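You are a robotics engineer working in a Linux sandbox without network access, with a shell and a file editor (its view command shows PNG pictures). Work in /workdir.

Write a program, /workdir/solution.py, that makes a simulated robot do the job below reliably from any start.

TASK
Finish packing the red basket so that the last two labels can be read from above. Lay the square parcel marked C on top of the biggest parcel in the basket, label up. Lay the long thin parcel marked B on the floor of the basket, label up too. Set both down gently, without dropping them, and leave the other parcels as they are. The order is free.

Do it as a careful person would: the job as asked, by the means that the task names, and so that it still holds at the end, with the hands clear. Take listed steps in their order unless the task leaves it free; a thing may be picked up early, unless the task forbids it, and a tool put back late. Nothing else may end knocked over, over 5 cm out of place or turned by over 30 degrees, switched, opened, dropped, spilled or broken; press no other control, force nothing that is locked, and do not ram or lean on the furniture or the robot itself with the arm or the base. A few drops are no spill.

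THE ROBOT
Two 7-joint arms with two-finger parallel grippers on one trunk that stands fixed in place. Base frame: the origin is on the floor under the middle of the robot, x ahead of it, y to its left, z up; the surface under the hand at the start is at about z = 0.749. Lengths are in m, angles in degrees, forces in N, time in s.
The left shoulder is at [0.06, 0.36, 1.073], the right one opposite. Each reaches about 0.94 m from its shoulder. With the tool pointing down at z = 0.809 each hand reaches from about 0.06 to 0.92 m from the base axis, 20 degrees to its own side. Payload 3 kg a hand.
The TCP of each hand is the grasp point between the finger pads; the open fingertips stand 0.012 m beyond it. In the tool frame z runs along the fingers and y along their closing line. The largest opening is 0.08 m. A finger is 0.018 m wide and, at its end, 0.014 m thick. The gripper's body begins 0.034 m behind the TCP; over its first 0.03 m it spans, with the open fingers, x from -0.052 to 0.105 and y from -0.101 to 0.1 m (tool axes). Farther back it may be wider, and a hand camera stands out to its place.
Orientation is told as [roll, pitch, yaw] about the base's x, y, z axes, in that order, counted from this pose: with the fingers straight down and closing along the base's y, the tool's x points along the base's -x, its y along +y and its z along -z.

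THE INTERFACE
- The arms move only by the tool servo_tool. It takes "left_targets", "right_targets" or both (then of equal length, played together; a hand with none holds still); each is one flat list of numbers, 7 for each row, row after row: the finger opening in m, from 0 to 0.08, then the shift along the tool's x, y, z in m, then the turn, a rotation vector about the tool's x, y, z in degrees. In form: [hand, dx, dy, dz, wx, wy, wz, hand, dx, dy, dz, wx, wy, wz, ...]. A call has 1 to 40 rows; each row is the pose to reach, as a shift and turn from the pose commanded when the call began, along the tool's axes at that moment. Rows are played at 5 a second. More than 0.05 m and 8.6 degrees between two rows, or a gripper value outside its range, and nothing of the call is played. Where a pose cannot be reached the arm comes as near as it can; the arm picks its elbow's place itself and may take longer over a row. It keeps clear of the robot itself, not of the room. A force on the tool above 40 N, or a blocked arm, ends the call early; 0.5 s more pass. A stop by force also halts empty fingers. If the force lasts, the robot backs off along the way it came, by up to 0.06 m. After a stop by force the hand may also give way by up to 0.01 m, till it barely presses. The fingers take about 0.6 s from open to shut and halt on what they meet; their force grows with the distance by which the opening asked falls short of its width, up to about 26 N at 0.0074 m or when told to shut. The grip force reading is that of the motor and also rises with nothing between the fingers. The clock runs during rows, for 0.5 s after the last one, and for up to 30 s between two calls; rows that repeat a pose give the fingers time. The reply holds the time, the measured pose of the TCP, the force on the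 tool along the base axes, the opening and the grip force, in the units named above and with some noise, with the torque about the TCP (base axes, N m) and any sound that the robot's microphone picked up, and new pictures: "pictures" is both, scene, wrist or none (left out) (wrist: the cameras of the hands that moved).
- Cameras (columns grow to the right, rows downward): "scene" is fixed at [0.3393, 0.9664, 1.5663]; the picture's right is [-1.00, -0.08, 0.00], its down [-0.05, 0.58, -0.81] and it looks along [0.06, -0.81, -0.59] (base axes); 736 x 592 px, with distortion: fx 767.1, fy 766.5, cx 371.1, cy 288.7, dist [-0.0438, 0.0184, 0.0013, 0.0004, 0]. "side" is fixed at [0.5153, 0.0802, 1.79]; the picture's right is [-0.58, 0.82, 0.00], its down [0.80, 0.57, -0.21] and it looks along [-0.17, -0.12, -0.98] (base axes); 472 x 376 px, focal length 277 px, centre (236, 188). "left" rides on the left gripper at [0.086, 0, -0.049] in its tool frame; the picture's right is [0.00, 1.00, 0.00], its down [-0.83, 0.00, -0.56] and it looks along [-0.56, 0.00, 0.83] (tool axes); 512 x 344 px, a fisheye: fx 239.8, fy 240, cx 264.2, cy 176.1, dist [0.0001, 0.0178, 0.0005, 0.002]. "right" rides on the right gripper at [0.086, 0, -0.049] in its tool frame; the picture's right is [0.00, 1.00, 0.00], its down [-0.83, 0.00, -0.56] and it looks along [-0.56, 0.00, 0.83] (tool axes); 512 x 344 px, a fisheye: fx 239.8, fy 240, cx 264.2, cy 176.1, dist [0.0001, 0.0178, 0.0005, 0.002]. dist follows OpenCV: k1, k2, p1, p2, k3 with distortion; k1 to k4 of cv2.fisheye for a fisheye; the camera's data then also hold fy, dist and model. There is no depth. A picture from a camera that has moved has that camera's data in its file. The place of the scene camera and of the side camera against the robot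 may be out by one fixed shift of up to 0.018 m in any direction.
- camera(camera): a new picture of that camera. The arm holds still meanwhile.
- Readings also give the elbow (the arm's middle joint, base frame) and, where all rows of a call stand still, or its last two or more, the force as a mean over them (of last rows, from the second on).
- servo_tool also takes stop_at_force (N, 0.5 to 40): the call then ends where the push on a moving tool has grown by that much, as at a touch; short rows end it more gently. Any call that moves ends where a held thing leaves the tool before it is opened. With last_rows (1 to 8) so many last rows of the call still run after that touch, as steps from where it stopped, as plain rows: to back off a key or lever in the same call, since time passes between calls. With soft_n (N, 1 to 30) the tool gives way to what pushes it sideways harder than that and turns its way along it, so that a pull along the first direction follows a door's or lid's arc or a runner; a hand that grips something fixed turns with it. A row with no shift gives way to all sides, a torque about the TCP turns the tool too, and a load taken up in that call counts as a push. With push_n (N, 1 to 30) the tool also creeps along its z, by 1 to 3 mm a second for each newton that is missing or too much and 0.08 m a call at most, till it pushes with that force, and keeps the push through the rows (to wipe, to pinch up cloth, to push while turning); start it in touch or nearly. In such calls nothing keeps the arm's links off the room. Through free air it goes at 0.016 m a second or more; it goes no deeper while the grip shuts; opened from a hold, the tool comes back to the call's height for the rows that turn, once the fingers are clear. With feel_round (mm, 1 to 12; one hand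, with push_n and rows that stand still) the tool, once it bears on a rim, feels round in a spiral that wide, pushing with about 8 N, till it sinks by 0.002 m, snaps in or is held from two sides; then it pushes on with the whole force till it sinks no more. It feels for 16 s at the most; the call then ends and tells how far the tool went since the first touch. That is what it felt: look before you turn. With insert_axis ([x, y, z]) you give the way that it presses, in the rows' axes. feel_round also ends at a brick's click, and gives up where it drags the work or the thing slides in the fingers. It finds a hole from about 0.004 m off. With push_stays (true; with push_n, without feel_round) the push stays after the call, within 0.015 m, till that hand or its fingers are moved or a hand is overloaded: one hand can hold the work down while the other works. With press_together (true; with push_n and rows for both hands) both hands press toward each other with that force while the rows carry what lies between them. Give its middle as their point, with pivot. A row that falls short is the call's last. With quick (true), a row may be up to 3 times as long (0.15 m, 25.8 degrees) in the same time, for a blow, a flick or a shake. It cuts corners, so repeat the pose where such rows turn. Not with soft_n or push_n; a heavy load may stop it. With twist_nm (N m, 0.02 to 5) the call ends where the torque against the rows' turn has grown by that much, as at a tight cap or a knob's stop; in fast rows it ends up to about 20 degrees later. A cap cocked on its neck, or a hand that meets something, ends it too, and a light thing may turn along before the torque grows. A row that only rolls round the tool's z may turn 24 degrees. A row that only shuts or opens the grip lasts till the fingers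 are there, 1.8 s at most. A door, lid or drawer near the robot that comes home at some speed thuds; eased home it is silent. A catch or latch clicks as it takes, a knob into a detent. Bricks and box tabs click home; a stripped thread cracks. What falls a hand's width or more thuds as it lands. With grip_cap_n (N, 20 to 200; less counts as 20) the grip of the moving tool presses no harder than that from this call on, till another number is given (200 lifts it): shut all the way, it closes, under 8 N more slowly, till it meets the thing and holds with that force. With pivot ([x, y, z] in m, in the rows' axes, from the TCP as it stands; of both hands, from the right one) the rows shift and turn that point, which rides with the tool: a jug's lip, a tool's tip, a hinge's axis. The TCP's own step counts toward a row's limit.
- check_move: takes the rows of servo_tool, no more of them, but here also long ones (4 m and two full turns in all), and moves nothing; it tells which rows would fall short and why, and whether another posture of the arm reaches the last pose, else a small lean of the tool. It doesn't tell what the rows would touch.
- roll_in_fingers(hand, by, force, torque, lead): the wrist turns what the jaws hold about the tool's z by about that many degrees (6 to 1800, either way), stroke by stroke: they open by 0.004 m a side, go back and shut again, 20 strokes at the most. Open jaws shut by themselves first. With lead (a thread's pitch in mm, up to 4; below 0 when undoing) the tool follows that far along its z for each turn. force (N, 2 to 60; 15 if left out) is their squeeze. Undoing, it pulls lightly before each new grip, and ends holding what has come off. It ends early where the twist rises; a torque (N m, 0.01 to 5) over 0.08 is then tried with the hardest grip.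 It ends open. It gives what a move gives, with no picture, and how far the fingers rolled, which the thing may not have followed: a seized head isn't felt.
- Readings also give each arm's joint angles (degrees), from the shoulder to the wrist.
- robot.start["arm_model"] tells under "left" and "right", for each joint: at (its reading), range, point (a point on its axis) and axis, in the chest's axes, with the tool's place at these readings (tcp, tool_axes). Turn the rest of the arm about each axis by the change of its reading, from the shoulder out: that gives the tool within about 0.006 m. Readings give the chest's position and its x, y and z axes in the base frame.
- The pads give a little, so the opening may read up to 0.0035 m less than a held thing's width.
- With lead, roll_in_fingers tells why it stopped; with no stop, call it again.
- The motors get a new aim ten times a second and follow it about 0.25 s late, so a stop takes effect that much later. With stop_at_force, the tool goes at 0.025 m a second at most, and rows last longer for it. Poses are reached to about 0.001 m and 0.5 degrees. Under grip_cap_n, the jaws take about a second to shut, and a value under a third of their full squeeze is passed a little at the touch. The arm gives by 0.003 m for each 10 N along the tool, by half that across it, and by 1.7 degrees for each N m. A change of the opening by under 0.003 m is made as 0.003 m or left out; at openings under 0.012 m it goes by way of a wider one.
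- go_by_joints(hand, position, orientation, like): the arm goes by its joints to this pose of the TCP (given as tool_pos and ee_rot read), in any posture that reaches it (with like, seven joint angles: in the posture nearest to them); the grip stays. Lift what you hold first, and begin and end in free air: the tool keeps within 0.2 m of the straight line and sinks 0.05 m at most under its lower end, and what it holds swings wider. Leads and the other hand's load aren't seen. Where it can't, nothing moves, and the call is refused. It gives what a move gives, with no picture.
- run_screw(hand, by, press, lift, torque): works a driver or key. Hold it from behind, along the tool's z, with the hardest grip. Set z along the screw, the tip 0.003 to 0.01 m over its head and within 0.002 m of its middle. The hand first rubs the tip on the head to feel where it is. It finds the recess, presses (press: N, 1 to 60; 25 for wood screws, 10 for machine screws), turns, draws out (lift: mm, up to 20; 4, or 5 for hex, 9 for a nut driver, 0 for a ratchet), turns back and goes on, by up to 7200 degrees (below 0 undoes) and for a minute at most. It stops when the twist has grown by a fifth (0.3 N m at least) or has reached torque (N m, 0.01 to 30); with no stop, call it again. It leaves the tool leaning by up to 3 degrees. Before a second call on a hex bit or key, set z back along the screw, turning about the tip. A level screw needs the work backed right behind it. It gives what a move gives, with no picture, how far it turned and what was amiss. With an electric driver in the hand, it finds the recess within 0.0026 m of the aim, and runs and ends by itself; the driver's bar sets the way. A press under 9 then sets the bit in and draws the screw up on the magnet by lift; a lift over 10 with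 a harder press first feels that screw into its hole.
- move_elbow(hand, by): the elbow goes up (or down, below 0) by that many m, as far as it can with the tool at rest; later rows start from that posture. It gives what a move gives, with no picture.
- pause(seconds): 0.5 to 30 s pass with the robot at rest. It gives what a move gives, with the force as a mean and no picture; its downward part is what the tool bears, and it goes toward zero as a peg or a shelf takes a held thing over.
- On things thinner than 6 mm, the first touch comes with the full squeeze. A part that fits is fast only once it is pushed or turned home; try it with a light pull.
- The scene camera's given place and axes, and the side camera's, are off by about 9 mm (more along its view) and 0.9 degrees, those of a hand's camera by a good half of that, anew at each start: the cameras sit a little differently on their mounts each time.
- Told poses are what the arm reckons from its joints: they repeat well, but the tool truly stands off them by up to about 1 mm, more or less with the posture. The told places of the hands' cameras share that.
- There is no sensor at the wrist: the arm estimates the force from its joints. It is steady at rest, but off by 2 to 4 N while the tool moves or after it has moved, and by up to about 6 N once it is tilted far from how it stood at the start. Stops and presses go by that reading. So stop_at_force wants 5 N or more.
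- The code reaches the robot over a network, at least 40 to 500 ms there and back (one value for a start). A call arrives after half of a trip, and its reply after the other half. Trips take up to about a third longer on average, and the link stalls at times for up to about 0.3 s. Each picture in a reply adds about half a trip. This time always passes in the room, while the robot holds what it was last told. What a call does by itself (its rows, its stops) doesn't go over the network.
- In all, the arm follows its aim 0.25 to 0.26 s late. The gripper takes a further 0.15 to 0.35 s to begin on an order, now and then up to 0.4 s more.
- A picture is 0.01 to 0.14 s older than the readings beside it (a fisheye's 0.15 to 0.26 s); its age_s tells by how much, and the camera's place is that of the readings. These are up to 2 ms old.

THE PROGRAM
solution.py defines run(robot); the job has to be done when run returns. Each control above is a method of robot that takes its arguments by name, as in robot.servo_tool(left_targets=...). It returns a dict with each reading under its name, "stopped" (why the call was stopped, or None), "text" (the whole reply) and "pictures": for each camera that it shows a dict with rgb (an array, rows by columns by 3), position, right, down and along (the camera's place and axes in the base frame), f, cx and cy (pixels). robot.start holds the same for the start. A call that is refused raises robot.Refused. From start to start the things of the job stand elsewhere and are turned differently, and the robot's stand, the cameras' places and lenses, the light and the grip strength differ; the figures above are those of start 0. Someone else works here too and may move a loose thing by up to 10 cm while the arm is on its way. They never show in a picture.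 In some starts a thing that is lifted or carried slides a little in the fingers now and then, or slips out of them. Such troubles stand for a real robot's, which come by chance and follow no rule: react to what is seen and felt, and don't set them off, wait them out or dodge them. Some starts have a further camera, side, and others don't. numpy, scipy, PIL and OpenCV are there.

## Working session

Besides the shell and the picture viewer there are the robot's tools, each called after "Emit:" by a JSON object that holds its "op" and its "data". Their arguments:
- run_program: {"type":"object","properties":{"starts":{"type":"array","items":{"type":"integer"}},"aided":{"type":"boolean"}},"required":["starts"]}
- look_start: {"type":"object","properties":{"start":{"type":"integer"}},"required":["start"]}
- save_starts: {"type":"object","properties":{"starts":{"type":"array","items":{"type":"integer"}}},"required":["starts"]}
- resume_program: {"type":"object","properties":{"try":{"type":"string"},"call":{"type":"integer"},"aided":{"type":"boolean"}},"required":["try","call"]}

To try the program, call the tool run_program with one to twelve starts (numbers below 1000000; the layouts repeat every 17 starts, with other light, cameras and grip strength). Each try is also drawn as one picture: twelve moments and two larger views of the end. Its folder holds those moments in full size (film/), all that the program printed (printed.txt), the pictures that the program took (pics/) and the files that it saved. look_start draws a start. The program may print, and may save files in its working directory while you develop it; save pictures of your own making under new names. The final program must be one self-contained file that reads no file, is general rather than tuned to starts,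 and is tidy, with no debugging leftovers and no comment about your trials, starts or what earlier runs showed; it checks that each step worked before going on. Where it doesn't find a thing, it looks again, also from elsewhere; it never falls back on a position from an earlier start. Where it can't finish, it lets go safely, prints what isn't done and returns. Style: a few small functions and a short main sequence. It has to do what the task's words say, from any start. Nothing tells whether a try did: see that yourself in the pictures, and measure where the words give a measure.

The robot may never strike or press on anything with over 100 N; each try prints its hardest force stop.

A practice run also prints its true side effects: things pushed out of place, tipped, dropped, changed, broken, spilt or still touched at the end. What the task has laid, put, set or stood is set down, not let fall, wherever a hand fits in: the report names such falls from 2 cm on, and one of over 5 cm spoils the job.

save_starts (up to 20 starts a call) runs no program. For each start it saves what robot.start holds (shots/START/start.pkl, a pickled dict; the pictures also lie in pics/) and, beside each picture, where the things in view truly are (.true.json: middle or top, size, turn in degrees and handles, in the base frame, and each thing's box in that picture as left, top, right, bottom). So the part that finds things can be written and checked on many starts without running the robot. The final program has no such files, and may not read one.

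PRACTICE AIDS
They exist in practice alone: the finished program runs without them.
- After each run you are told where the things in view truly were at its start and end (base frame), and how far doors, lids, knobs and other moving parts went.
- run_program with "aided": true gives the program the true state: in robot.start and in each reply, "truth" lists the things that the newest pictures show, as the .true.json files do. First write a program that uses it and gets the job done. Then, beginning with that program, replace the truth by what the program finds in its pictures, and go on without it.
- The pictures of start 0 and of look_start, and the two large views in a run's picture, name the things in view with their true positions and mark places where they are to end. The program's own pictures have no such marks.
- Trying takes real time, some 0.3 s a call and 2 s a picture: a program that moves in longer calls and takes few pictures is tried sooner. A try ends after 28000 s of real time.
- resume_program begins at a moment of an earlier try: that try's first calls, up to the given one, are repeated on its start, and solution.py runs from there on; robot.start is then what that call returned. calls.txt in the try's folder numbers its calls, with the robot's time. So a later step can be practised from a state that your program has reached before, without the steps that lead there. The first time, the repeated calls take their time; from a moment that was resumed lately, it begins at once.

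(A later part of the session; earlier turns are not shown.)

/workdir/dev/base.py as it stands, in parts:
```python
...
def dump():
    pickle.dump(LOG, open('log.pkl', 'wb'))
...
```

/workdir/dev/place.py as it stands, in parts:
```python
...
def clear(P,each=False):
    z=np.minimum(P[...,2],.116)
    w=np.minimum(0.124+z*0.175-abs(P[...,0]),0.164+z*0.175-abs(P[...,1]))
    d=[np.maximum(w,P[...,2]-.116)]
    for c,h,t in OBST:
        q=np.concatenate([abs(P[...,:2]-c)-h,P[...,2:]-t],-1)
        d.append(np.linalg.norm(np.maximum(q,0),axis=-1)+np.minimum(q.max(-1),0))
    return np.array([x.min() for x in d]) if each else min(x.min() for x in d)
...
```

```bash
cd /workdir && cat > dev/final.py <<'E'
"""Pack the red basket: parcel B on its floor and parcel C on the biggest parcel, both label up.

A thing's pose is [x, y, z of its underside, yaw] and a tool's pose is [x, y, z, yaw, lean], in m and degrees.
"""
import itertools
from collections import namedtuple

import cv2
import numpy as np
from scipy import ndimage, optimize
from scipy.spatial.transform import Rotation

Edge = namedtuple("Edge", "points normals heights layer")
Thing = namedtuple("Thing", "name size edges letter holds", defaults=(None, None))
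Box = namedtuple("Box", "pose size")
Scene = namedtuple("Scene", "basket big clutter parcels")
Grasp = namedtuple("Grasp", "along height turn lean opening")


class Trouble(Exception):
    """A step did not work."""


# The things and the robot

def outline(length, width, corner, heights, layer, handle=(0, 0)):
    """The edge of a rounded rectangle, with handles (width, depth) at its ends. The layer rises outward over it."""
    angles = np.radians(np.arange(4)[:, None] * 90 + np.linspace(0, 90, 7))
    normals = np.dstack([np.cos(angles), np.sin(angles), 0 * angles])
    centres = np.sign(normals[:, 3:4]) * (length / 2 - corner, width / 2 - corner, 0)
    nodes = np.dstack([centres + corner * normals, normals]).reshape(-1, 6)
    way = np.linalg.norm((nodes - np.roll(nodes, 1, 0))[:, :3], axis=1).cumsum()
    marks = np.linspace(0, way[-1], 160, endpoint=False)
    spots = np.transpose([np.interp(marks, way, column, period=way[-1]) for column in nodes.T])
    spots[:, 0] += handle[1] * spots[:, 3] * (abs(spots[:, 1]) < handle[0] / 2)
    return Edge(spots[:, :3], spots[:, 3:], heights, layer)


def glyph(down, right):
    """A letter at one cell per mm, from the line of its stroke (mm from its middle)."""
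    stroke = np.int32((np.c_[right, down] + (11, 16)) * 10)
    ink = cv2.polylines(np.zeros((320, 220), np.float32), [stroke], False, 1, 25)
    return cv2.GaussianBlur(cv2.resize(ink, (22, 32), interpolation=cv2.INTER_AREA), (0, 0), 1.2)


BASKET = Thing("the basket", (0.396, 0.314, 0.12),
               [outline(0.388, 0.311, 0.035, (0.106, 0.108), "green", handle=(0.112, 0.009))])
BIG = Thing("the biggest parcel", (0.19, 0.126, 0.064), [outline(0.181, 0.118, 0.02, (0.045, 0.05), "red")])
STICK = Thing("parcel B", (0.183, 0.029, 0.024),
              [outline(0.181, 0.028, 0.006, (0.005, 0.018), "warm"),
               outline(0.039, 0.028, 0.001, (0.024, 0.024), "ink")],
              glyph([-12, 12, 12.5, 10, 6, 2, 0, 0, -1, -3, -7, -11, -12.5, -12],
                    [-7, -7, 1, 6, 7.5, 6, 1, -7, 0, 4, 5, 3, -2, -7]),
              holds=(0.035, 0.02, 0.05))
SQUARE = Thing("parcel C", (0.077, 0.073, 0.032),
               [outline(0.076, 0.072, 0.012, (0.007, 0.024), "light"),
                outline(0.068, 0.040, 0.001, (0.032, 0.032), "ink")],
               glyph([-12, -12, -8, 1, 9, 13, 9], [9, 1, -6, -9, -6, 0, 8]),
               holds=(0, 0.018, -0.018))
PARCELS = (STICK, SQUARE)
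FLOOR = 0.004  # thickness of the basket's floor
WORKSPACE = Box(np.array([0.6, 0, 0.75, 0]), (1.0, 1.6))
READABLE = 0.72  # least likeness of a letter that counts as read
CARRY = 0.19  # height of the TCP over the table that takes a parcel over the rim
TRIES = 6

DOWN = np.diag([-1.0, 1.0, -1.0])
CAMERA = np.array([0.086, 0, -0.049])
PADS = np.array([[0.0028, -0.0429, 0.0009], [0.0028, 0.0433, 0.0009]])
LEANS = (0, 10, 20, -10, 30, 40, 50)
# Poses of the left hand, mirrored for the right one.
PARK = (0.38, 0.44, 1.12, -20, 5)
LOOKOUTS = [(0.42, 0.38, 1.02, -20, 35), (0.40, 0.10, 1.02, -30, 25), (0.48, 0.20, 1.03, -30, -10),
            (0.56, 0.12, 1.02, -170, 50), (0.52, 0.20, 1.04, -180, 0), (0.56, 0.30, 1.03, -90, 10),
            (0.54, 0.24, 1.06, 0, 5), PARK]


# Geometry

def turned(points, yaw):
    c, s = np.cos(np.radians(yaw)), np.sin(np.radians(yaw))
    x, y, z = np.moveaxis(np.asarray(points, float), -1, 0)
    return np.stack(np.broadcast_arrays(c * x - s * y, s * x + c * y, z), -1)


def placed(points, pose):
    return turned(points, pose[..., 3]) + pose[..., :3]


def plane(length, width, cell, height):
    """A level grid of points round the origin."""
    x, y = (np.arange((cell - size) / 2, size / 2, cell) for size in (length, width))
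    return np.dstack(np.meshgrid(x, y, height, indexing="ij"))


def gap(points, box):
    """The distance of points from a box that reaches down to the ground; negative inside it."""
    over = turned(points - box.pose[:3], -box.pose[3])
    over[..., :2] = abs(over[..., :2])
    over -= np.multiply(box.size, (0.5, 0.5, 1))
    return np.linalg.norm(np.maximum(over, 0), axis=-1) + np.minimum(over.max(-1), 0)


def tool_axes(yaw, lean):
    return Rotation.from_euler("ZY", [yaw, lean], degrees=True).as_matrix() @ DOWN


def tool_pose(pose, grasp, above=0):
    return np.r_[placed([grasp.along, 0, grasp.height + above], pose), pose[3] + grasp.turn, grasp.lean]


# Cameras

class Camera:
    """The camera of a fisheye picture, corrected by its mount (a shift and a turn in its own axes)."""

    def __init__(self, picture, mount):
        told = np.array([picture["right"], picture["down"], picture["along"]])
        self.eye = picture["position"] + mount[:3] @ told
        self.axes = Rotation.from_rotvec(mount[3:]).as_matrix().T @ told
        self.focal, self.centre = np.array([[picture["f"], picture["fy"]], [picture["cx"], picture["cy"]]])
        self.lens = [*picture["dist"][::-1], 1]

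    def pixels(self, points):
        seen = (points - self.eye) @ self.axes.T
        radius = np.linalg.norm(seen[..., :2], axis=-1, keepdims=True) + 1e-9
        angle = np.arctan2(radius, seen[..., 2:])
        return seen[..., :2] / radius * angle * np.polyval(self.lens, angle ** 2) * self.focal + self.centre

    def rays(self, pixels):
        flat = (pixels - self.centre) / self.focal
        angle = radius = np.linalg.norm(flat, axis=-1, keepdims=True) + 1e-9
        for _ in range(5):
            angle = radius / np.polyval(self.lens, angle ** 2)
        return np.hstack([flat / radius * np.sin(angle), np.cos(angle)]) @ self.axes


class View(Camera):
    """A picture as logarithmic colour layers that can be read at points of the room."""

    def __init__(self, picture, mount):
        super().__init__(picture, mount)
        rgb = cv2.GaussianBlur(np.float32(picture["rgb"]), (0, 0), 0.7) + 8
        rows, columns = np.indices(rgb.shape[:2])
        rgb[np.hypot(columns - picture["cx"], rows - picture["cy"]) > 1.09 * picture["f"]] = np.nan
        r, g, b = cv2.split(np.log(rgb))
        self.layers = {"red": r - g, "green": g - r, "warm": 3 * (r - b), "light": 2 * r - b, "ink": -b}

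    def sample(self, layer, points):
        return cv2.remap(self.layers[layer], np.float32(self.pixels(points)), None, cv2.INTER_LINEAR,
                         borderValue=np.nan)


def pad_pixel(pictures, expected):
    """The middle of an open finger's pad: the patch near the expected pixel that is dark in every picture."""
    brightest = np.max([cv2.GaussianBlur(np.float32(p["rgb"].max(2)), (0, 0), 1) for p in pictures], 0)
    smooth = cv2.GaussianBlur(brightest, (0, 0), 6)
    near = np.linalg.norm(np.dstack(np.indices(smooth.shape)[::-1]) - expected, axis=2) < 50
    seed = ndimage.minimum_position(smooth, near)
    dark = brightest < (smooth[seed] + np.median(brightest[near])) / 2
    patches = ndimage.label(ndimage.binary_opening(dark, iterations=5))[0]
    return ndimage.center_of_mass(patches == patches[seed])[::-1]


def shared_spots(pictures):
    """For each two pictures, the pairs of pixels at which they show the same spot of the room."""
    sift, features = cv2.SIFT_create(contrastThreshold=0.01, enable_precise_upscale=True), []
    for picture in pictures:
        keys, codes = sift.detectAndCompute(cv2.normalize(picture["rgb"], None, 0, 255, cv2.NORM_MINMAX), None)
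        features.append((keys, np.sqrt(codes / codes.sum(1, keepdims=True))))
    for (i, (keys_i, codes_i)), (j, (keys_j, codes_j)) in itertools.combinations(enumerate(features), 2):
        pairs = np.reshape([(keys_i[best.queryIdx].pt, keys_j[best.trainIdx].pt)
                            for best, second in cv2.BFMatcher().knnMatch(codes_i, codes_j, k=2)
                            if best.distance < 0.85 * second.distance], (-1, 2, 2))
        yield i, j, pairs[np.linalg.norm(pairs[:, 0] - pairs[:, 1], axis=1) > 3]


def calibrate(pictures, pads):
    """The mount with which rays to the same spot meet, and the pads of the last picture lie where they show."""
    shared = list(shared_spots(pictures))
    seen = [pad_pixel(pictures, pixel) for pixel in Camera(pictures[-1], np.zeros(6)).pixels(pads)]

    def misses(mount):
        cameras = [Camera(picture, mount) for picture in pictures]
        parts = [(cameras[-1].pixels(pads) - seen).mean(0) * (0.2, 0.08)] * 16
        for i, j, pairs in shared:
            a, b, base = cameras[i].rays(pairs[:, 0]), cameras[j].rays(pairs[:, 1]), cameras[j].eye - cameras[i].eye
            spread = np.linalg.norm(np.hstack([np.cross(a, base), np.cross(b, base)]), axis=1)
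            parts.append(cameras[i].focal[0] * np.cross(a, b) @ base / spread)
        return np.concatenate(parts)

    mount = np.zeros(6)
    for scale in (3, 1, 0.5):
        mount = optimize.least_squares(misses, mount, loss="arctan", f_scale=scale, x_scale=0.01).x
    return mount


# Finding things

def blend(views, values, points):
    """The mean of what the views show at these points; nearer views count more, and unseen points are 0."""
    weights = np.array([np.linalg.norm(points - view.eye, axis=-1) ** -4 for view in views]) * np.isfinite(values)
    return (np.nan_to_num(values) * weights).sum(0) / (weights.sum(0) + 5)


def contrast(views, edge, pose, band):
    """How clearly, up to 1, the views show this edge of a thing at this pose."""
    points, normals, steps = placed(edge.points, pose), turned(edge.normals, pose[3]), []
    for view in views:
        averted = ((points - view.eye) * normals).sum(1) / (view.eye[2] - pose[2])
        seen = points + np.outer(np.interp(averted, (-0.05, 0.05), edge.heights), (0, 0, 1))
        outside, inside = view.sample(edge.layer, np.array([seen + band * normals, seen - band * normals]))
        steps.append(np.tanh((outside - inside) / 0.4))
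    return blend(views, steps, points).mean()


def legibility(views, parcel, pose, slack=2):
    """How well, up to 1, a parcel's letter can be read on its top within slack mm of this pose."""
    points = placed(plane(*np.add(parcel.letter.shape, 2 * slack) / 1000, 0.001, parcel.size[2]), pose)
    tops = [view.sample("ink", points) for view in views]
    return max((cv2.matchTemplate(top, np.rot90(parcel.letter, turns), cv2.TM_CCOEFF_NORMED).max()
                for top in tops if np.isfinite(top).all() for turns in (0, 2)), default=0)


def candidates(views, thing, area):
    """The poses in a level area at which a thing's edges show best, the likeliest first."""
    cell, yaws = 0.0025 + thing.size[1] / 60, range(-90, 90, 4)
    grid, half = plane(*area.size, cell, 0) + area.pose[:3], int(0.75 * thing.size[0] / cell)
    scores = np.ones((len(yaws), *grid.shape[:2]), np.float32)
    for edge in thing.edges:
        tops = [view.sample(edge.layer, grid + (0, 0, np.mean(edge.heights))) for view in views]
        slopes = np.gradient([cv2.GaussianBlur(top, (0, 0), 0.8) for top in tops], axis=(1, 2))
        field = np.float32([blend(views, slope, grid) for slope in slopes / np.hypot(np.hypot(*slopes), 0.08)])
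        for score, yaw in zip(scores, yaws):
            kernel = np.zeros((2 * half + 1, 2 * half + 1, 3), np.float32)
            cells = np.rint(turned(edge.points, yaw).T[:2] / cell).astype(int) + half
            np.add.at(kernel, tuple(cells), turned(edge.normals, yaw))
            score *= np.maximum(sum(cv2.filter2D(field[axis], -1, kernel[..., axis]) for axis in (0, 1)), 0)
    best = scores.max(0)
    peaks = best == ndimage.maximum_filter(best, 7)
    return np.c_[grid[peaks], np.take(yaws, scores.argmax(0)[peaks])][np.argsort(-best[peaks])[:40]]


def refine(views, thing, pose, free_height=False):
    """The nearby pose at which a thing's edges and letter show best."""
    scale = 0.002 + thing.size[1] / 25
    steps = np.diag([scale, scale, scale, 3])[[True, True, free_height, True]]

    def misfit(change, band):
        moved = pose + change @ steps
        letter = 0 if thing.letter is None else legibility(views, thing, moved, 2 if band > 0.002 else 0)
        return -letter - sum(contrast(views, edge, moved, band) for edge in thing.edges)

    for band in (scale, 0.003, 0.001):
        simplex = np.eye(len(steps) + 1, len(steps), -1) * band / scale
        options = {"initial_simplex": simplex, "xatol": 0.02, "fatol": 0.001}
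        pose = pose + optimize.minimize(misfit, simplex[0], band, "Nelder-Mead", options=options).x @ steps
    return pose


def locate(views, thing, area, free_height=False):
    """The box of a thing in a level area, or None if the views don't show it there."""
    poses = candidates(views, thing, area)
    if thing.letter is None:
        pose = refine(views, thing, poses[0], free_height)
        found = contrast(views, thing.edges[0], pose, 0.003) > 0.2
    else:
        pose = refine(views, thing, max(poses, key=lambda pose: legibility(views, thing, pose, 5)), free_height)
        found = legibility(views, thing, pose) > READABLE
    return Box(pose, thing.size) if found else None


def level_in(basket, height):
    """The level area that covers the basket at this height over its floor."""
    return Box(basket.pose + (0, 0, FLOOR + height, 0), (0.5, 0.5))


def find_parcels(views, overhead, basket):
    """By name, the boxes of the parcels whose labels show, in the basket or on the table."""
    boxes = {}
    for parcel in PARCELS:
        inside = (locate(overhead, parcel, level_in(basket, height), True) for height in (0, BIG.size[2], 0.03, 0.1))
        boxes[parcel.name] = (next((box for box in inside if box and gap(box.pose[:3], basket) < 0.01), None)
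                              or locate(views, parcel, Box(np.r_[WORKSPACE.pose[:2], basket.pose[2:]], WORKSPACE.size)))
    return {name: box for name, box in boxes.items() if box}


def find_clutter(overhead, basket, known):
    """Boxes round all that covers the basket's red floor, apart from the known boxes."""
    points = placed(plane(0.33, 0.25, 0.001, 0.018), basket.pose)
    red = blend(overhead, [view.sample("red", points) for view in overhead], points)
    covered = (red < 0.6 * np.percentile(red, 70)) & np.all([gap(points, box) > 0.005 for box in known], 0)
    patches, count = ndimage.label(ndimage.binary_opening(covered, iterations=7))
    rectangles = [cv2.minAreaRect(np.float32(points[patches == i + 1][:, :2])) for i in range(count)]
    return [Box(np.r_[middle, basket.pose[2], yaw], (*size, 0.028)) for middle, size, yaw in rectangles]


# Planning

def wires(x, y, z, step):
    """Points along the edges of a block."""
    ticks = [np.linspace(low, high, int((high - low) / step) + 2) for low, high in (x, y, z)]
    points = np.array(list(itertools.product(*ticks)))
    return points[((points == points[0]) | (points == points[-1])).sum(1) >= 2]


def hand_points(grasp):
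    """Points round the fingers, the palm, the camera and the wrist, in the frame of the grasped parcel."""
    tip, root = grasp.opening / 2 + 0.015, grasp.opening / 2 + 0.026
    palm = wires((-0.019, 0.019), (-0.102, 0.102), (-0.11, -0.034), 0.012)
    palm[:, 0] *= np.interp(palm[:, 2], (-0.1, -0.034), (1.5, 1))
    points = np.vstack([wires((-0.01, 0.01), (-tip, tip), (-0.01, 0.012), 0.1),
                        wires((-0.01, 0.01), (-root, root), (-0.034, -0.025), 0.1), palm,
                        wires((-0.052, -0.028), (-0.021, 0.021), (-0.09, -0.046), 0.03),
                        wires((0.075, 0.112), (-0.014, 0.014), (-0.078, -0.04), 0.03),
                        wires((-0.044, 0.044), (-0.044, 0.09), (-0.16, -0.11), 0.03)])
    return points @ tool_axes(grasp.turn, grasp.lean).T + (grasp.along, 0, grasp.height)


def parcel_points(parcel):
    length, width, height = parcel.size
    return wires((-length / 2, length / 2), (-width / 2, width / 2), (0, height), 0.012)


def leeway(arm, grasp, points, poses, basket, boxes):
    """The least distance left to the basket's flared walls, to the boxes and to the limits of the arm."""
    points = placed(points, poses[..., None, :])
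    x, y, z = np.moveaxis(turned(points - basket.pose[:3], -basket.pose[3]), -1, 0)
    within = np.minimum(0.163 - abs(x), 0.123 - abs(y)) + 0.175 * np.minimum(z, basket.size[2])
    room = np.min([np.maximum(gap(points, basket), within), *(gap(points, box) for box in boxes)], axis=(0, -1))
    return np.minimum(room, arm.reach(placed([grasp.along, 0, 0], poses), poses[..., 3] + grasp.turn, grasp.lean))


def obstacles(scene, parcel):
    return [scene.big, *scene.clutter, *(box for name, box in scene.parcels.items() if name != parcel.name)]


def approaches(arms, grasps, parcel, scene):
    """The ways (arm, grasp, the parcel's pose) to bring a hand to a parcel with room to spare, the best first."""
    ways = []
    for arm, grasp, flip in itertools.product(arms, grasps, range(-360, 361, 180)):
        pose = scene.parcels[parcel.name].pose + (0, 0, 0, flip)
        spare = leeway(arm, grasp, hand_points(grasp), pose, scene.basket, obstacles(scene, parcel))
        cost = (abs(grasp.along - parcel.holds[0]) / 0.015 + abs(grasp.lean) / 12 - min(spare, 0.015) / 0.0025
                + max(0, -arm.sign * pose[1]) / 0.05 + abs(pose[3] + grasp.turn + 60 * arm.sign) / 200)
        if spare > 0.004:
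            ways.append((cost, arm, grasp, pose))
    return [way[1:] for way in sorted(ways, key=lambda way: way[0])]


def best_pose(score, middle, extent):
    """The pose with the highest score round a middle one, on ever finer grids."""
    step = np.r_[np.divide(extent, 7), 0, 10]
    poses = middle + list(itertools.product(range(-7, 8), range(-7, 8), [0], range(-18, 18))) * step
    around = list(itertools.product((-1, 0, 1), (-1, 0, 1), [0], (-1, 0, 1)))
    for _ in range(6):
        scores = np.concatenate([score(part) for part in np.array_split(poses, 20)])
        best, step = poses[np.argsort(-scores)[:25]], step / 2
        poses = np.unique((best[:, None] + around * step).reshape(-1, 4).round(5), axis=0)
    return best[0]


def find_spot(arm, grasp, parcel, scene):
    """Where a parcel held like this is best laid down, and the room that is left there."""
    points = np.vstack([hand_points(grasp._replace(opening=parcel.size[1] + 0.007)), parcel_points(parcel)])
    if parcel is STICK:
        middle, extent, pull, boxes = scene.basket.pose[:3] + (0, 0, FLOOR), (0.09, 0.09), 0, obstacles(scene, parcel)
    else:
        middle, extent, pull, boxes = scene.big.pose[:3] + (0, 0, BIG.size[2]), (0.02, 0.02), 0.3, scene.clutter

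    def score(poses):
        off = np.linalg.norm(poses[:, :3] - middle, axis=1)
        askew = np.sin(2 * np.radians(poses[:, 3] - scene.big.pose[3])) ** 2
        return np.minimum(leeway(arm, grasp, points, poses, scene.basket, boxes), 0.02) - pull * (off + askew / 200)

    spot = best_pose(score, np.r_[middle, -75 * arm.sign], extent)
    return spot, leeway(arm, grasp, points, spot, scene.basket, boxes)


def plan_transfer(arms, parcel, scene):
    """How to lift a parcel and lay it in its place: (arm, grasp, pose, spot), or None if there is no room."""
    ends = placed(parcel_points(parcel), scene.parcels[parcel.name].pose)
    if gap(ends, scene.basket).min() < 0.012 < gap(ends, scene.basket).max():
        return None
    opening = min(parcel.size[1] + 0.02, 0.08)
    grasps = [Grasp(along, 0.018, 0, lean, opening) for along in parcel.holds for lean in LEANS]
    best, most = None, 0.004
    for arm, grasp, pose in approaches(arms, grasps, parcel, scene)[:8]:
        spot, spare = find_spot(arm, grasp, parcel, scene)
        if spare > most:
            best, most = (arm, grasp, pose, spot), spare
        if most > 0.008:
            break
    return best


# Moving

class Arm:
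    """One arm with its gripper and its camera."""

    def __init__(self, robot, side):
        self.robot, self.side, self.sign, self.reply = robot, side, 1 if side == "left" else -1, robot.start
        self.shoulder = np.add(robot.start["chest position"], robot.start["arm_model"][side]["point"][0])
        self.pose = np.r_[self.reading("tool_pos"), self.reading("ee_rot")[[2, 1]]]
        self.opening, self.mount = 0.08, None

    def reading(self, name):
        return np.array(self.reply[f"{self.side}_{name}"])

    def axes(self):
        return Rotation.from_euler("xyz", self.reading("ee_rot"), degrees=True).as_matrix() @ DOWN

    def reach(self, tcp, yaw, lean):
        """How far, in m, these tool poses lie within what the arm reaches at ease."""
        x, y, _ = np.moveaxis(tcp + turned([0.207 * np.sin(np.radians(lean)), 0, 0], yaw) - self.shoulder, -1, 0)
        twist = self.sign * (yaw - np.degrees(np.arctan2(y, x))) + 45
        return np.min([np.hypot(x, y) - 0.29, 0.795 - np.hypot(x, y), (160 - abs(twist)) * 0.002], 0)

    def arc(self, goal, step):
        """Poses from here to a goal, swinging round the shoulder."""
        ends = np.array([self.pose, goal])
        radii = (ends[:, :2] - self.shoulder[:2]) @ (1, 1j)
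        length = np.hypot(abs(radii).max() * abs(np.log(radii[1] / radii[0])), goal[2] - self.pose[2])
        count = int(max(length / step, np.linalg.norm(goal[3:] - self.pose[3:]) / 7)) + 2
        poses, radii = np.linspace(*ends, count), np.exp(np.linspace(*np.log(radii), count))
        poses[:, :2] = np.c_[radii.real, radii.imag] + self.shoulder[:2]
        return poses[1:]

    def move(self, goal, step=0.04, **options):
        """Move in rows of this length, and tell whether the tool got there."""
        poses = self.arc(goal, step)
        for part in np.array_split(poses, len(poses) // 40 + 1):
            rows = [[self.opening, *(pose[:3] - self.reading("tool_pos")) @ self.axes(),
                     *Rotation.from_matrix(self.axes().T @ tool_axes(*pose[3:])).as_rotvec(degrees=True)]
                    for pose in [*part, part[-1]]]
            self.reply = self.robot.servo_tool(**{f"{self.side}_targets": np.ravel(rows).tolist()}, **options)
            position, (_, lean, yaw) = self.reading("tool_pos"), self.reading("ee_rot")
            errors = (yaw - part[:, 3] + 180) % 360 - 180
            self.pose = np.r_[position, (part[:, 3] + errors)[abs(errors).argmin()], lean]
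            if self.reply["stopped"] or np.linalg.norm(position - part[-1, :3]) > 0.005:
                return False
        return True

    def go(self, goal, step=0.04, **options):
        if not self.move(goal, step, **options):
            raise Trouble(f"the {self.side} hand was held up: {self.reply['stopped'] or 'it fell short'}")

    def rise(self, height):
        if self.pose[2] < height - 0.005:
            self.go(np.r_[self.pose[:2], height, self.pose[3:]], 0.012)

    def descend(self, goal):
        self.go(goal, 0.004, stop_at_force=7)

    def touch(self, goal):
        """Go down, at the end very slowly, till the hand or its load bears on something near this pose."""
        if self.move(goal + (0, 0, 0.014, 0, 0), 0.004, stop_at_force=7):
            self.move(goal - (0, 0, 0.009, 0, 0), 0.00065, stop_at_force=5)
        if "force" not in str(self.reply["stopped"]) or self.pose[2] > goal[2] + 0.017:
            raise Trouble(f"the {self.side} hand did not touch down where it should")

    def grip(self, opening):
        self.opening = opening
        self.reply = self.robot.servo_tool(**{f"{self.side}_targets": [opening, 0, 0, 0, 0, 0, 0] * 2})

    def holds(self, parcel):
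        return self.opening == 0 and self.reading("grip_width") > min(parcel.size) / 2

    def visit(self, lookout):
        self.go(np.multiply(lookout, (1, self.sign, 1, self.sign, 1)))

    def park(self):
        self.rise(WORKSPACE.pose[2] + CARRY)
        self.visit(PARK)

    def picture(self):
        return self.robot.camera(camera=self.side)["pictures"][self.side]

    def look(self):
        return View(self.picture(), self.mount)


# The job

def survey(arm):
    """Views of the table from all of an arm's lookouts. The first survey also calibrates its camera."""
    pictures = []
    for lookout in LOOKOUTS:
        arm.visit(lookout)
        pictures.append(arm.picture())
    if arm.mount is None:
        arm.mount = calibrate(pictures, arm.pose[:3] + PADS @ arm.axes().T)
    return [View(picture, arm.mount) for picture in pictures]


def look_into(arm, basket):
    """A view of the basket from above."""
    eye, yaw, lean = basket.pose[:3] + (0.01, 0.03 * arm.sign, 0.39), -170 * arm.sign, 25
    arm.move(np.r_[eye - tool_axes(yaw, lean) @ CAMERA, yaw, lean])
    view = arm.look()
    arm.park()
    return view


def observe(arms, thorough=False):
    """Find everything afresh; where something doesn't show, look again from all lookouts."""
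    views = [view for arm in arms for view in (survey(arm) if thorough else [arm.look()])]
    basket, big, parcels = locate(views, BASKET, WORKSPACE, True), None, {}
    if basket:
        overhead = [look_into(arm, basket) for arm in arms]
        basket = Box(refine(overhead, BASKET, basket.pose, True), BASKET.size)
        big, parcels = locate(overhead, BIG, level_in(basket, 0)), find_parcels(views + overhead, overhead, basket)
    if not thorough and not (big and len(parcels) == len(PARCELS)):
        return observe(arms, True)
    if not big:
        raise Trouble(f"{(BIG if basket else BASKET).name} is not to be seen")
    return Scene(basket, big, find_clutter(overhead, basket, [big, *parcels.values()]), parcels)


def close_in(arm, grasp, parcel, pose, scene):
    """Bring the hand down over a parcel, and return the parcel's pose as seen from there."""
    arm.go(tool_pose(pose, grasp, max(0.1, scene.basket.pose[2] + CARRY - pose[2] - grasp.height)))
    arm.grip(grasp.opening)
    for height in (0.11, 0.075):
        arm.descend(tool_pose(pose, grasp._replace(height=height)))
        views = [arm.look()]
        before, pose = pose, refine(views, parcel, pose)
        if legibility(views, parcel, pose) < READABLE or np.linalg.norm((pose - before)[:2]) > 0.008:
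            raise Trouble(f"{parcel.name} is no longer where it was seen")
    return pose


def pick(arm, grasp, parcel, pose, scene):
    """Grip a parcel from just above it and lift it higher than the rim."""
    arm.descend(tool_pose(pose, grasp, 0.035))
    arm.go(tool_pose(pose, grasp), 0.002, stop_at_force=7)
    arm.grip(0)
    if abs(arm.reading("grip_width") - parcel.size[1]) > 0.004:
        raise Trouble(f"{parcel.name} is not squarely between the fingers")
    arm.rise(scene.basket.pose[2] + CARRY)


def grasp_as_seen(arm, grasp, parcel, spot, view):
    """The grasp corrected for how far the parcel has slid in the fingers."""
    expected = np.r_[spot[:2], arm.pose[2] - grasp.height, spot[3]]
    seen = refine([view], parcel, expected, True)
    if legibility([view], parcel, seen) < READABLE:
        raise Trouble(f"{parcel.name} has shifted too far in the fingers")
    along, _, height = turned(arm.pose[:3] - seen[:3], -spot[3])
    return grasp._replace(along=along, height=height)


def lay_down(arm, grasp, parcel, spot):
    """Lower the held parcel till it rests at a spot, and only then let go of it."""
    goal = tool_pose(spot, grasp)
    arm.go(np.r_[goal[:2], arm.pose[2], goal[3:]], 0.03)
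    arm.touch(goal)
    arm.grip(min(parcel.size[1] + 0.007, 0.08))


def transfer(arms, parcel, scene, plan):
    """Take a parcel to its spot; if that goes wrong while it is held, lay it back."""
    arm, grasp, pose, spot = plan
    pose = close_in(arm, grasp, parcel, pose, scene)
    try:
        pick(arm, grasp, parcel, pose, scene)
        arm.go(tool_pose(spot, grasp, arm.pose[2] - spot[2] - grasp.height), 0.03)
        views = {each: each.look() for each in arms}
        basket = locate(list(views.values()), BASKET, Box(scene.basket.pose, (0.7, 0.7)))
        if basket and np.linalg.norm((basket.pose - scene.basket.pose)[:2]) > 0.012:
            raise Trouble("the basket has moved")
        if parcel is STICK:
            grasp = grasp_as_seen(arm, grasp, parcel, spot, views[arm])
        lay_down(arm, grasp, parcel, spot)
    finally:
        if arm.holds(parcel):
            arm.rise(scene.basket.pose[2] + CARRY)
            lay_down(arm, grasp, parcel, pose)


def draw_clear(arms, parcel, scene):
    """Slide a parcel away from the basket's wall, with the shut fingertips on its top."""
    presses = [Grasp(along * parcel.size[0], parcel.size[2] + 0.013, turn, lean, 0)
               for along in (0, 0.2, -0.2) for turn in range(0, 180, 20) for lean in LEANS]
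    ways = approaches(arms, presses, parcel._replace(holds=(0,)), scene)
    if not ways:
        raise Trouble(f"no hand gets at {parcel.name}")
    arm, press, pose = ways[0]
    arm.touch(tool_pose(close_in(arm, press, parcel, pose, scene), press))
    distance = gap(pose[:3], scene.basket)
    outward = (gap(pose[:3] + np.eye(2, 3) / 1000, scene.basket) - distance) * 1000
    arm.move(arm.pose + np.r_[outward * np.copysign(0.05, distance), 0, 0, 0], 0.004, push_n=5)


def advance(arms, parcel, scene):
    """Pack a parcel, or make room for the hand round it first; then take the hands clear."""
    plan = plan_transfer(arms, parcel, scene)
    try:
        if plan:
            transfer(arms, parcel, scene, plan)
        else:
            draw_clear(arms, parcel, scene)
    except Trouble as trouble:
        print(f"Looking again, as {trouble}.")
    for arm in arms:
        arm.park()
        arm.grip(0.08)


def is_packed(parcel, scene):
    """Whether a parcel lies label up where it belongs."""
    if parcel.name not in scene.parcels:
        return False
    if parcel is STICK:
        support, height, limits = scene.basket, FLOOR, (0.15, 0.11, 0.006)
    else:
        support, height, limits = scene.big, BIG.size[2], (0.06, 0.035, 0.01)
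    offset = turned(scene.parcels[parcel.name].pose[:3] - support.pose[:3], -support.pose[3]) - (0, 0, height)
    return (abs(offset) < limits).all()


def run(robot):
    arms, unpacked, tried = [Arm(robot, "left"), Arm(robot, "right")], PARCELS, []
    try:
        for arm in arms:
            arm.park()
        while True:
            scene = observe(arms, thorough=not tried)
            unpacked = [parcel for parcel in PARCELS if not is_packed(parcel, scene)]
            due = [parcel for parcel in unpacked if parcel.name in scene.parcels and tried.count(parcel.name) < TRIES]
            if not due:
                break
            tried.append(due[0].name)
            advance(arms, due[0], scene)
    except (Trouble, robot.Refused) as trouble:
        print(f"Giving up, as {trouble}.")
    for parcel in unpacked:
        print(f"Not done: {parcel.name} was not seen lying label up in its place.")
E
cat > dev/hooks.py <<'E'


import pickle as _pk, time as _t
_LOG = []; _NOTES = []
def _note(*a):
    _NOTES.append(' '.join(str(np.round(x, 4).tolist()) if isinstance(x, (np.ndarray, float, np.floating)) else str(x) for x in a))
def _wrap(name, show):
    f = globals()[name]
    def g(*a, **k):
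        t = _t.time(); r = f(*a, **k); _note(name, '%.1fs' % (_t.time() - t), *show(r, *a)); return r
    globals()[name] = g
_wrap('calibrate', lambda r, *a: (r[:3] * 1000, np.degrees(r[3:])))
_wrap('locate', lambda r, v, th, area, *a: (th.name, len(v), area.pose[2], r.pose, np.array([contrast(v, e, r.pose, .003) for e in th.edges]), th.letter is not None and float(legibility(v, th, r.pose))) if r else (th.name, len(v), area.pose[2], None))
_wrap('find_clutter', lambda r, *a: [np.r_[b.pose, b.size[:2]] for b in r])
_wrap('find_spot', lambda r, arm, g, *a: (arm.side, np.array(g), *r))
_wrap('close_in', lambda r, arm, g, p, pose, sc: (arm.side, np.array(g), pose, r))
_wrap('grasp_as_seen', lambda r, *a: (np.array(r),))
_move, _pic, _grip, _run = Arm.move, Arm.picture, Arm.grip, run
def _m(self, goal, *a, **k):
    ok = _move(self, goal, *a, **k)
    if not ok: _note('  move', self.side, self.reply['time_s'], goal, self.pose, str(self.reply['stopped'])[:110], self.reading('wrist_force'), self.reading('grip_width'), self.reading('joint angles'))
    return ok
def _p(self):
    p = _pic(self); _LOG.append(dict(side=self.side, picture=p, pose=self.pose.copy(), mount=self.mount, tag=str(self.reply['time_s']))); return p
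def _g(self, o):
    _grip(self, o); _note('  grip', self.side, self.reply['time_s'], o, self.reading('grip_width'), self.reading('finger_force'), self.reading('tool_pos'))
Arm.move, Arm.picture, Arm.grip = _m, _p, _g
def run(robot):
    try: _run(robot)
    finally:
        open('notes.txt', 'w').write('\n'.join(_NOTES) + '\n'); _pk.dump(_LOG, open('log.pkl', 'wb'))
E
cat dev/final.py dev/hooks.py > solution.py; python -c "import solution"; wc -l dev/final.py; df -h . | tail -1
```

```text
639 dev/final.py
/dev/vda        252G  2.3G   79G   3% /
```

Emit:
{"op": "run_program", "data": {"starts": [0,3,16,13]}}

```text
start 0: the program ran to its end; ended at 399 s after 164 calls; force stops 0; side effects: none; picture: runs/009_start0/film.png
truly, at the start (base frame, m): square parcel middle [0.303, 0.067, 0.765], turned -167.0 degrees; big parcel middle [0.748, 0.141, 0.785], turned -96.0 degrees; thin stick parcel middle [0.517, -0.316, 0.761], turned -100.0 degrees; red basket top [0.683, 0.093, 0.753], turned -95.0 degrees; red basket middle [0.683, 0.093, 0.809], turned -95.0 degrees; tiny parcel middle [0.696, -0.034, 0.76], turned -6.0 degrees; short roll parcel middle [0.785, -0.021, 0.764], turned -96.0 degrees
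truly, at the end (base frame, m): square parcel middle [0.749, 0.142, 0.833], turned 174.0 degrees; big parcel middle [0.748, 0.141, 0.785], turned -96.0 degrees; thin stick parcel middle [0.659, 0.03, 0.765], turned -17.0 degrees; red basket top [0.683, 0.093, 0.753], turned -95.0 degrees
truly, parts that move: left drawer of the table slides from 0 (shut) to 310 (open) mm: 0 at the start, 0 to 0 on the way, 0 at the end
Not done: parcel C was not seen lying label up in its place.

start 3: the program ran to its end; ended at 550 s after 222 calls; force stops 0; side effects: none; picture: runs/009_start3/film.png
truly, at the start (base frame, m): square parcel middle [0.359, 0.469, 0.757], turned -177.0 degrees; big parcel middle [0.711, 0.132, 0.777], turned -92.0 degrees; thin stick parcel middle [0.503, -0.157, 0.753], turned -141.0 degrees; red basket top [0.649, 0.081, 0.745], turned -92.0 degrees; tiny parcel middle [0.669, -0.045, 0.752], turned -3.0 degrees; red basket middle [0.649, 0.081, 0.801], turned -92.0 degrees; short roll parcel middle [0.758, -0.027, 0.756], turned -93.0 degrees
truly, at the end (base frame, m): square parcel middle [0.711, 0.132, 0.825], turned 179.0 degrees; big parcel middle [0.711, 0.132, 0.777], turned -92.0 degrees; thin stick parcel middle [0.634, 0.016, 0.757], turned -13.0 degrees; red basket top [0.649, 0.081, 0.745], turned -92.0 degrees
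truly, parts that move: right drawer of the table slides from 0 (shut) to 310 (open) mm: 0 at the start, 0 to 0 on the way, 0 at the end
Not done: parcel C was not seen lying label up in its place.

start 16: the program ran to its end; ended at 1080 s after 435 calls; force stops 0; side effects: none; picture: runs/009_start16/film.png
truly, at the start (base frame, m): square parcel middle [0.407, 0.284, 0.768], turned -112.0 degrees; big parcel middle [0.71, 0.204, 0.788], turned -89.0 degrees; thin stick parcel middle [0.489, -0.352, 0.764], turned 173.0 degrees; red basket top [0.652, 0.149, 0.756], turned -88.0 degrees; red basket middle [0.652, 0.149, 0.812], turned -88.0 degrees; tiny parcel middle [0.68, 0.024, 0.763], turned 1.0 degrees; short roll parcel middle [0.767, 0.048, 0.767], turned -89.0 degrees
truly, at the end (base frame, m): square parcel middle [0.708, 0.205, 0.836], turned 1.0 degrees; big parcel middle [0.71, 0.204, 0.788], turned -89.0 degrees; thin stick parcel middle [0.635, 0.084, 0.768], turned -9.0 degrees; red basket top [0.652, 0.149, 0.756], turned -88.0 degrees
Looking again, as parcel B is no longer where it was seen.
Looking again, as parcel B is no longer where it was seen.
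Looking again, as parcel B is no longer where it was seen.
Looking again, as no hand gets at parcel C.
Looking again, as no hand gets at parcel C.
Looking again, as no hand gets at parcel C.
Not done: parcel C was not seen lying label up in its place.

start 13: the program ran to its end; ended at 1090 s after 459 calls; force stops 0; side effects: none; picture: runs/009_start13/film.png
truly, at the start (base frame, m): square parcel middle [0.339, 0.099, 0.769], turned -174.0 degrees; big parcel middle [0.723, 0.093, 0.789], turned -97.0 degrees; thin stick parcel middle [0.524, -0.194, 0.765], turned -16.0 degrees; red basket top [0.657, 0.047, 0.757], turned -96.0 degrees; red basket middle [0.657, 0.047, 0.813], turned -96.0 degrees; tiny parcel middle [0.667, -0.081, 0.764], turned -7.0 degrees
truly, at the end (base frame, m): square parcel middle [0.723, 0.093, 0.837], turned 173.0 degrees; big parcel middle [0.723, 0.093, 0.789], turned -97.0 degrees; thin stick parcel middle [0.524, -0.194, 0.765], turned -16.0 degrees; red basket top [0.657, 0.047, 0.757], turned -96.0 degrees
truly, parts that move: left drawer of the table slides from 0 (shut) to 310 (open) mm: 0 at the start, 0 to 0 on the way, 0 at the end
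Looking again, as parcel B is no longer where it was seen.
Looking again, as parcel B is no longer where it was seen.
Looking again, as parcel B is no longer where it was seen.
Looking again, as parcel B is no longer where it was seen.
Looking again, as parcel B is no longer where it was seen.
Looking again, as parcel B is no longer where it was seen.
Looking again, as parcel C is no longer where it was seen.
Not done: parcel B was not seen lying label up in its place.
Not done: parcel C was not seen lying label up in its place.
```

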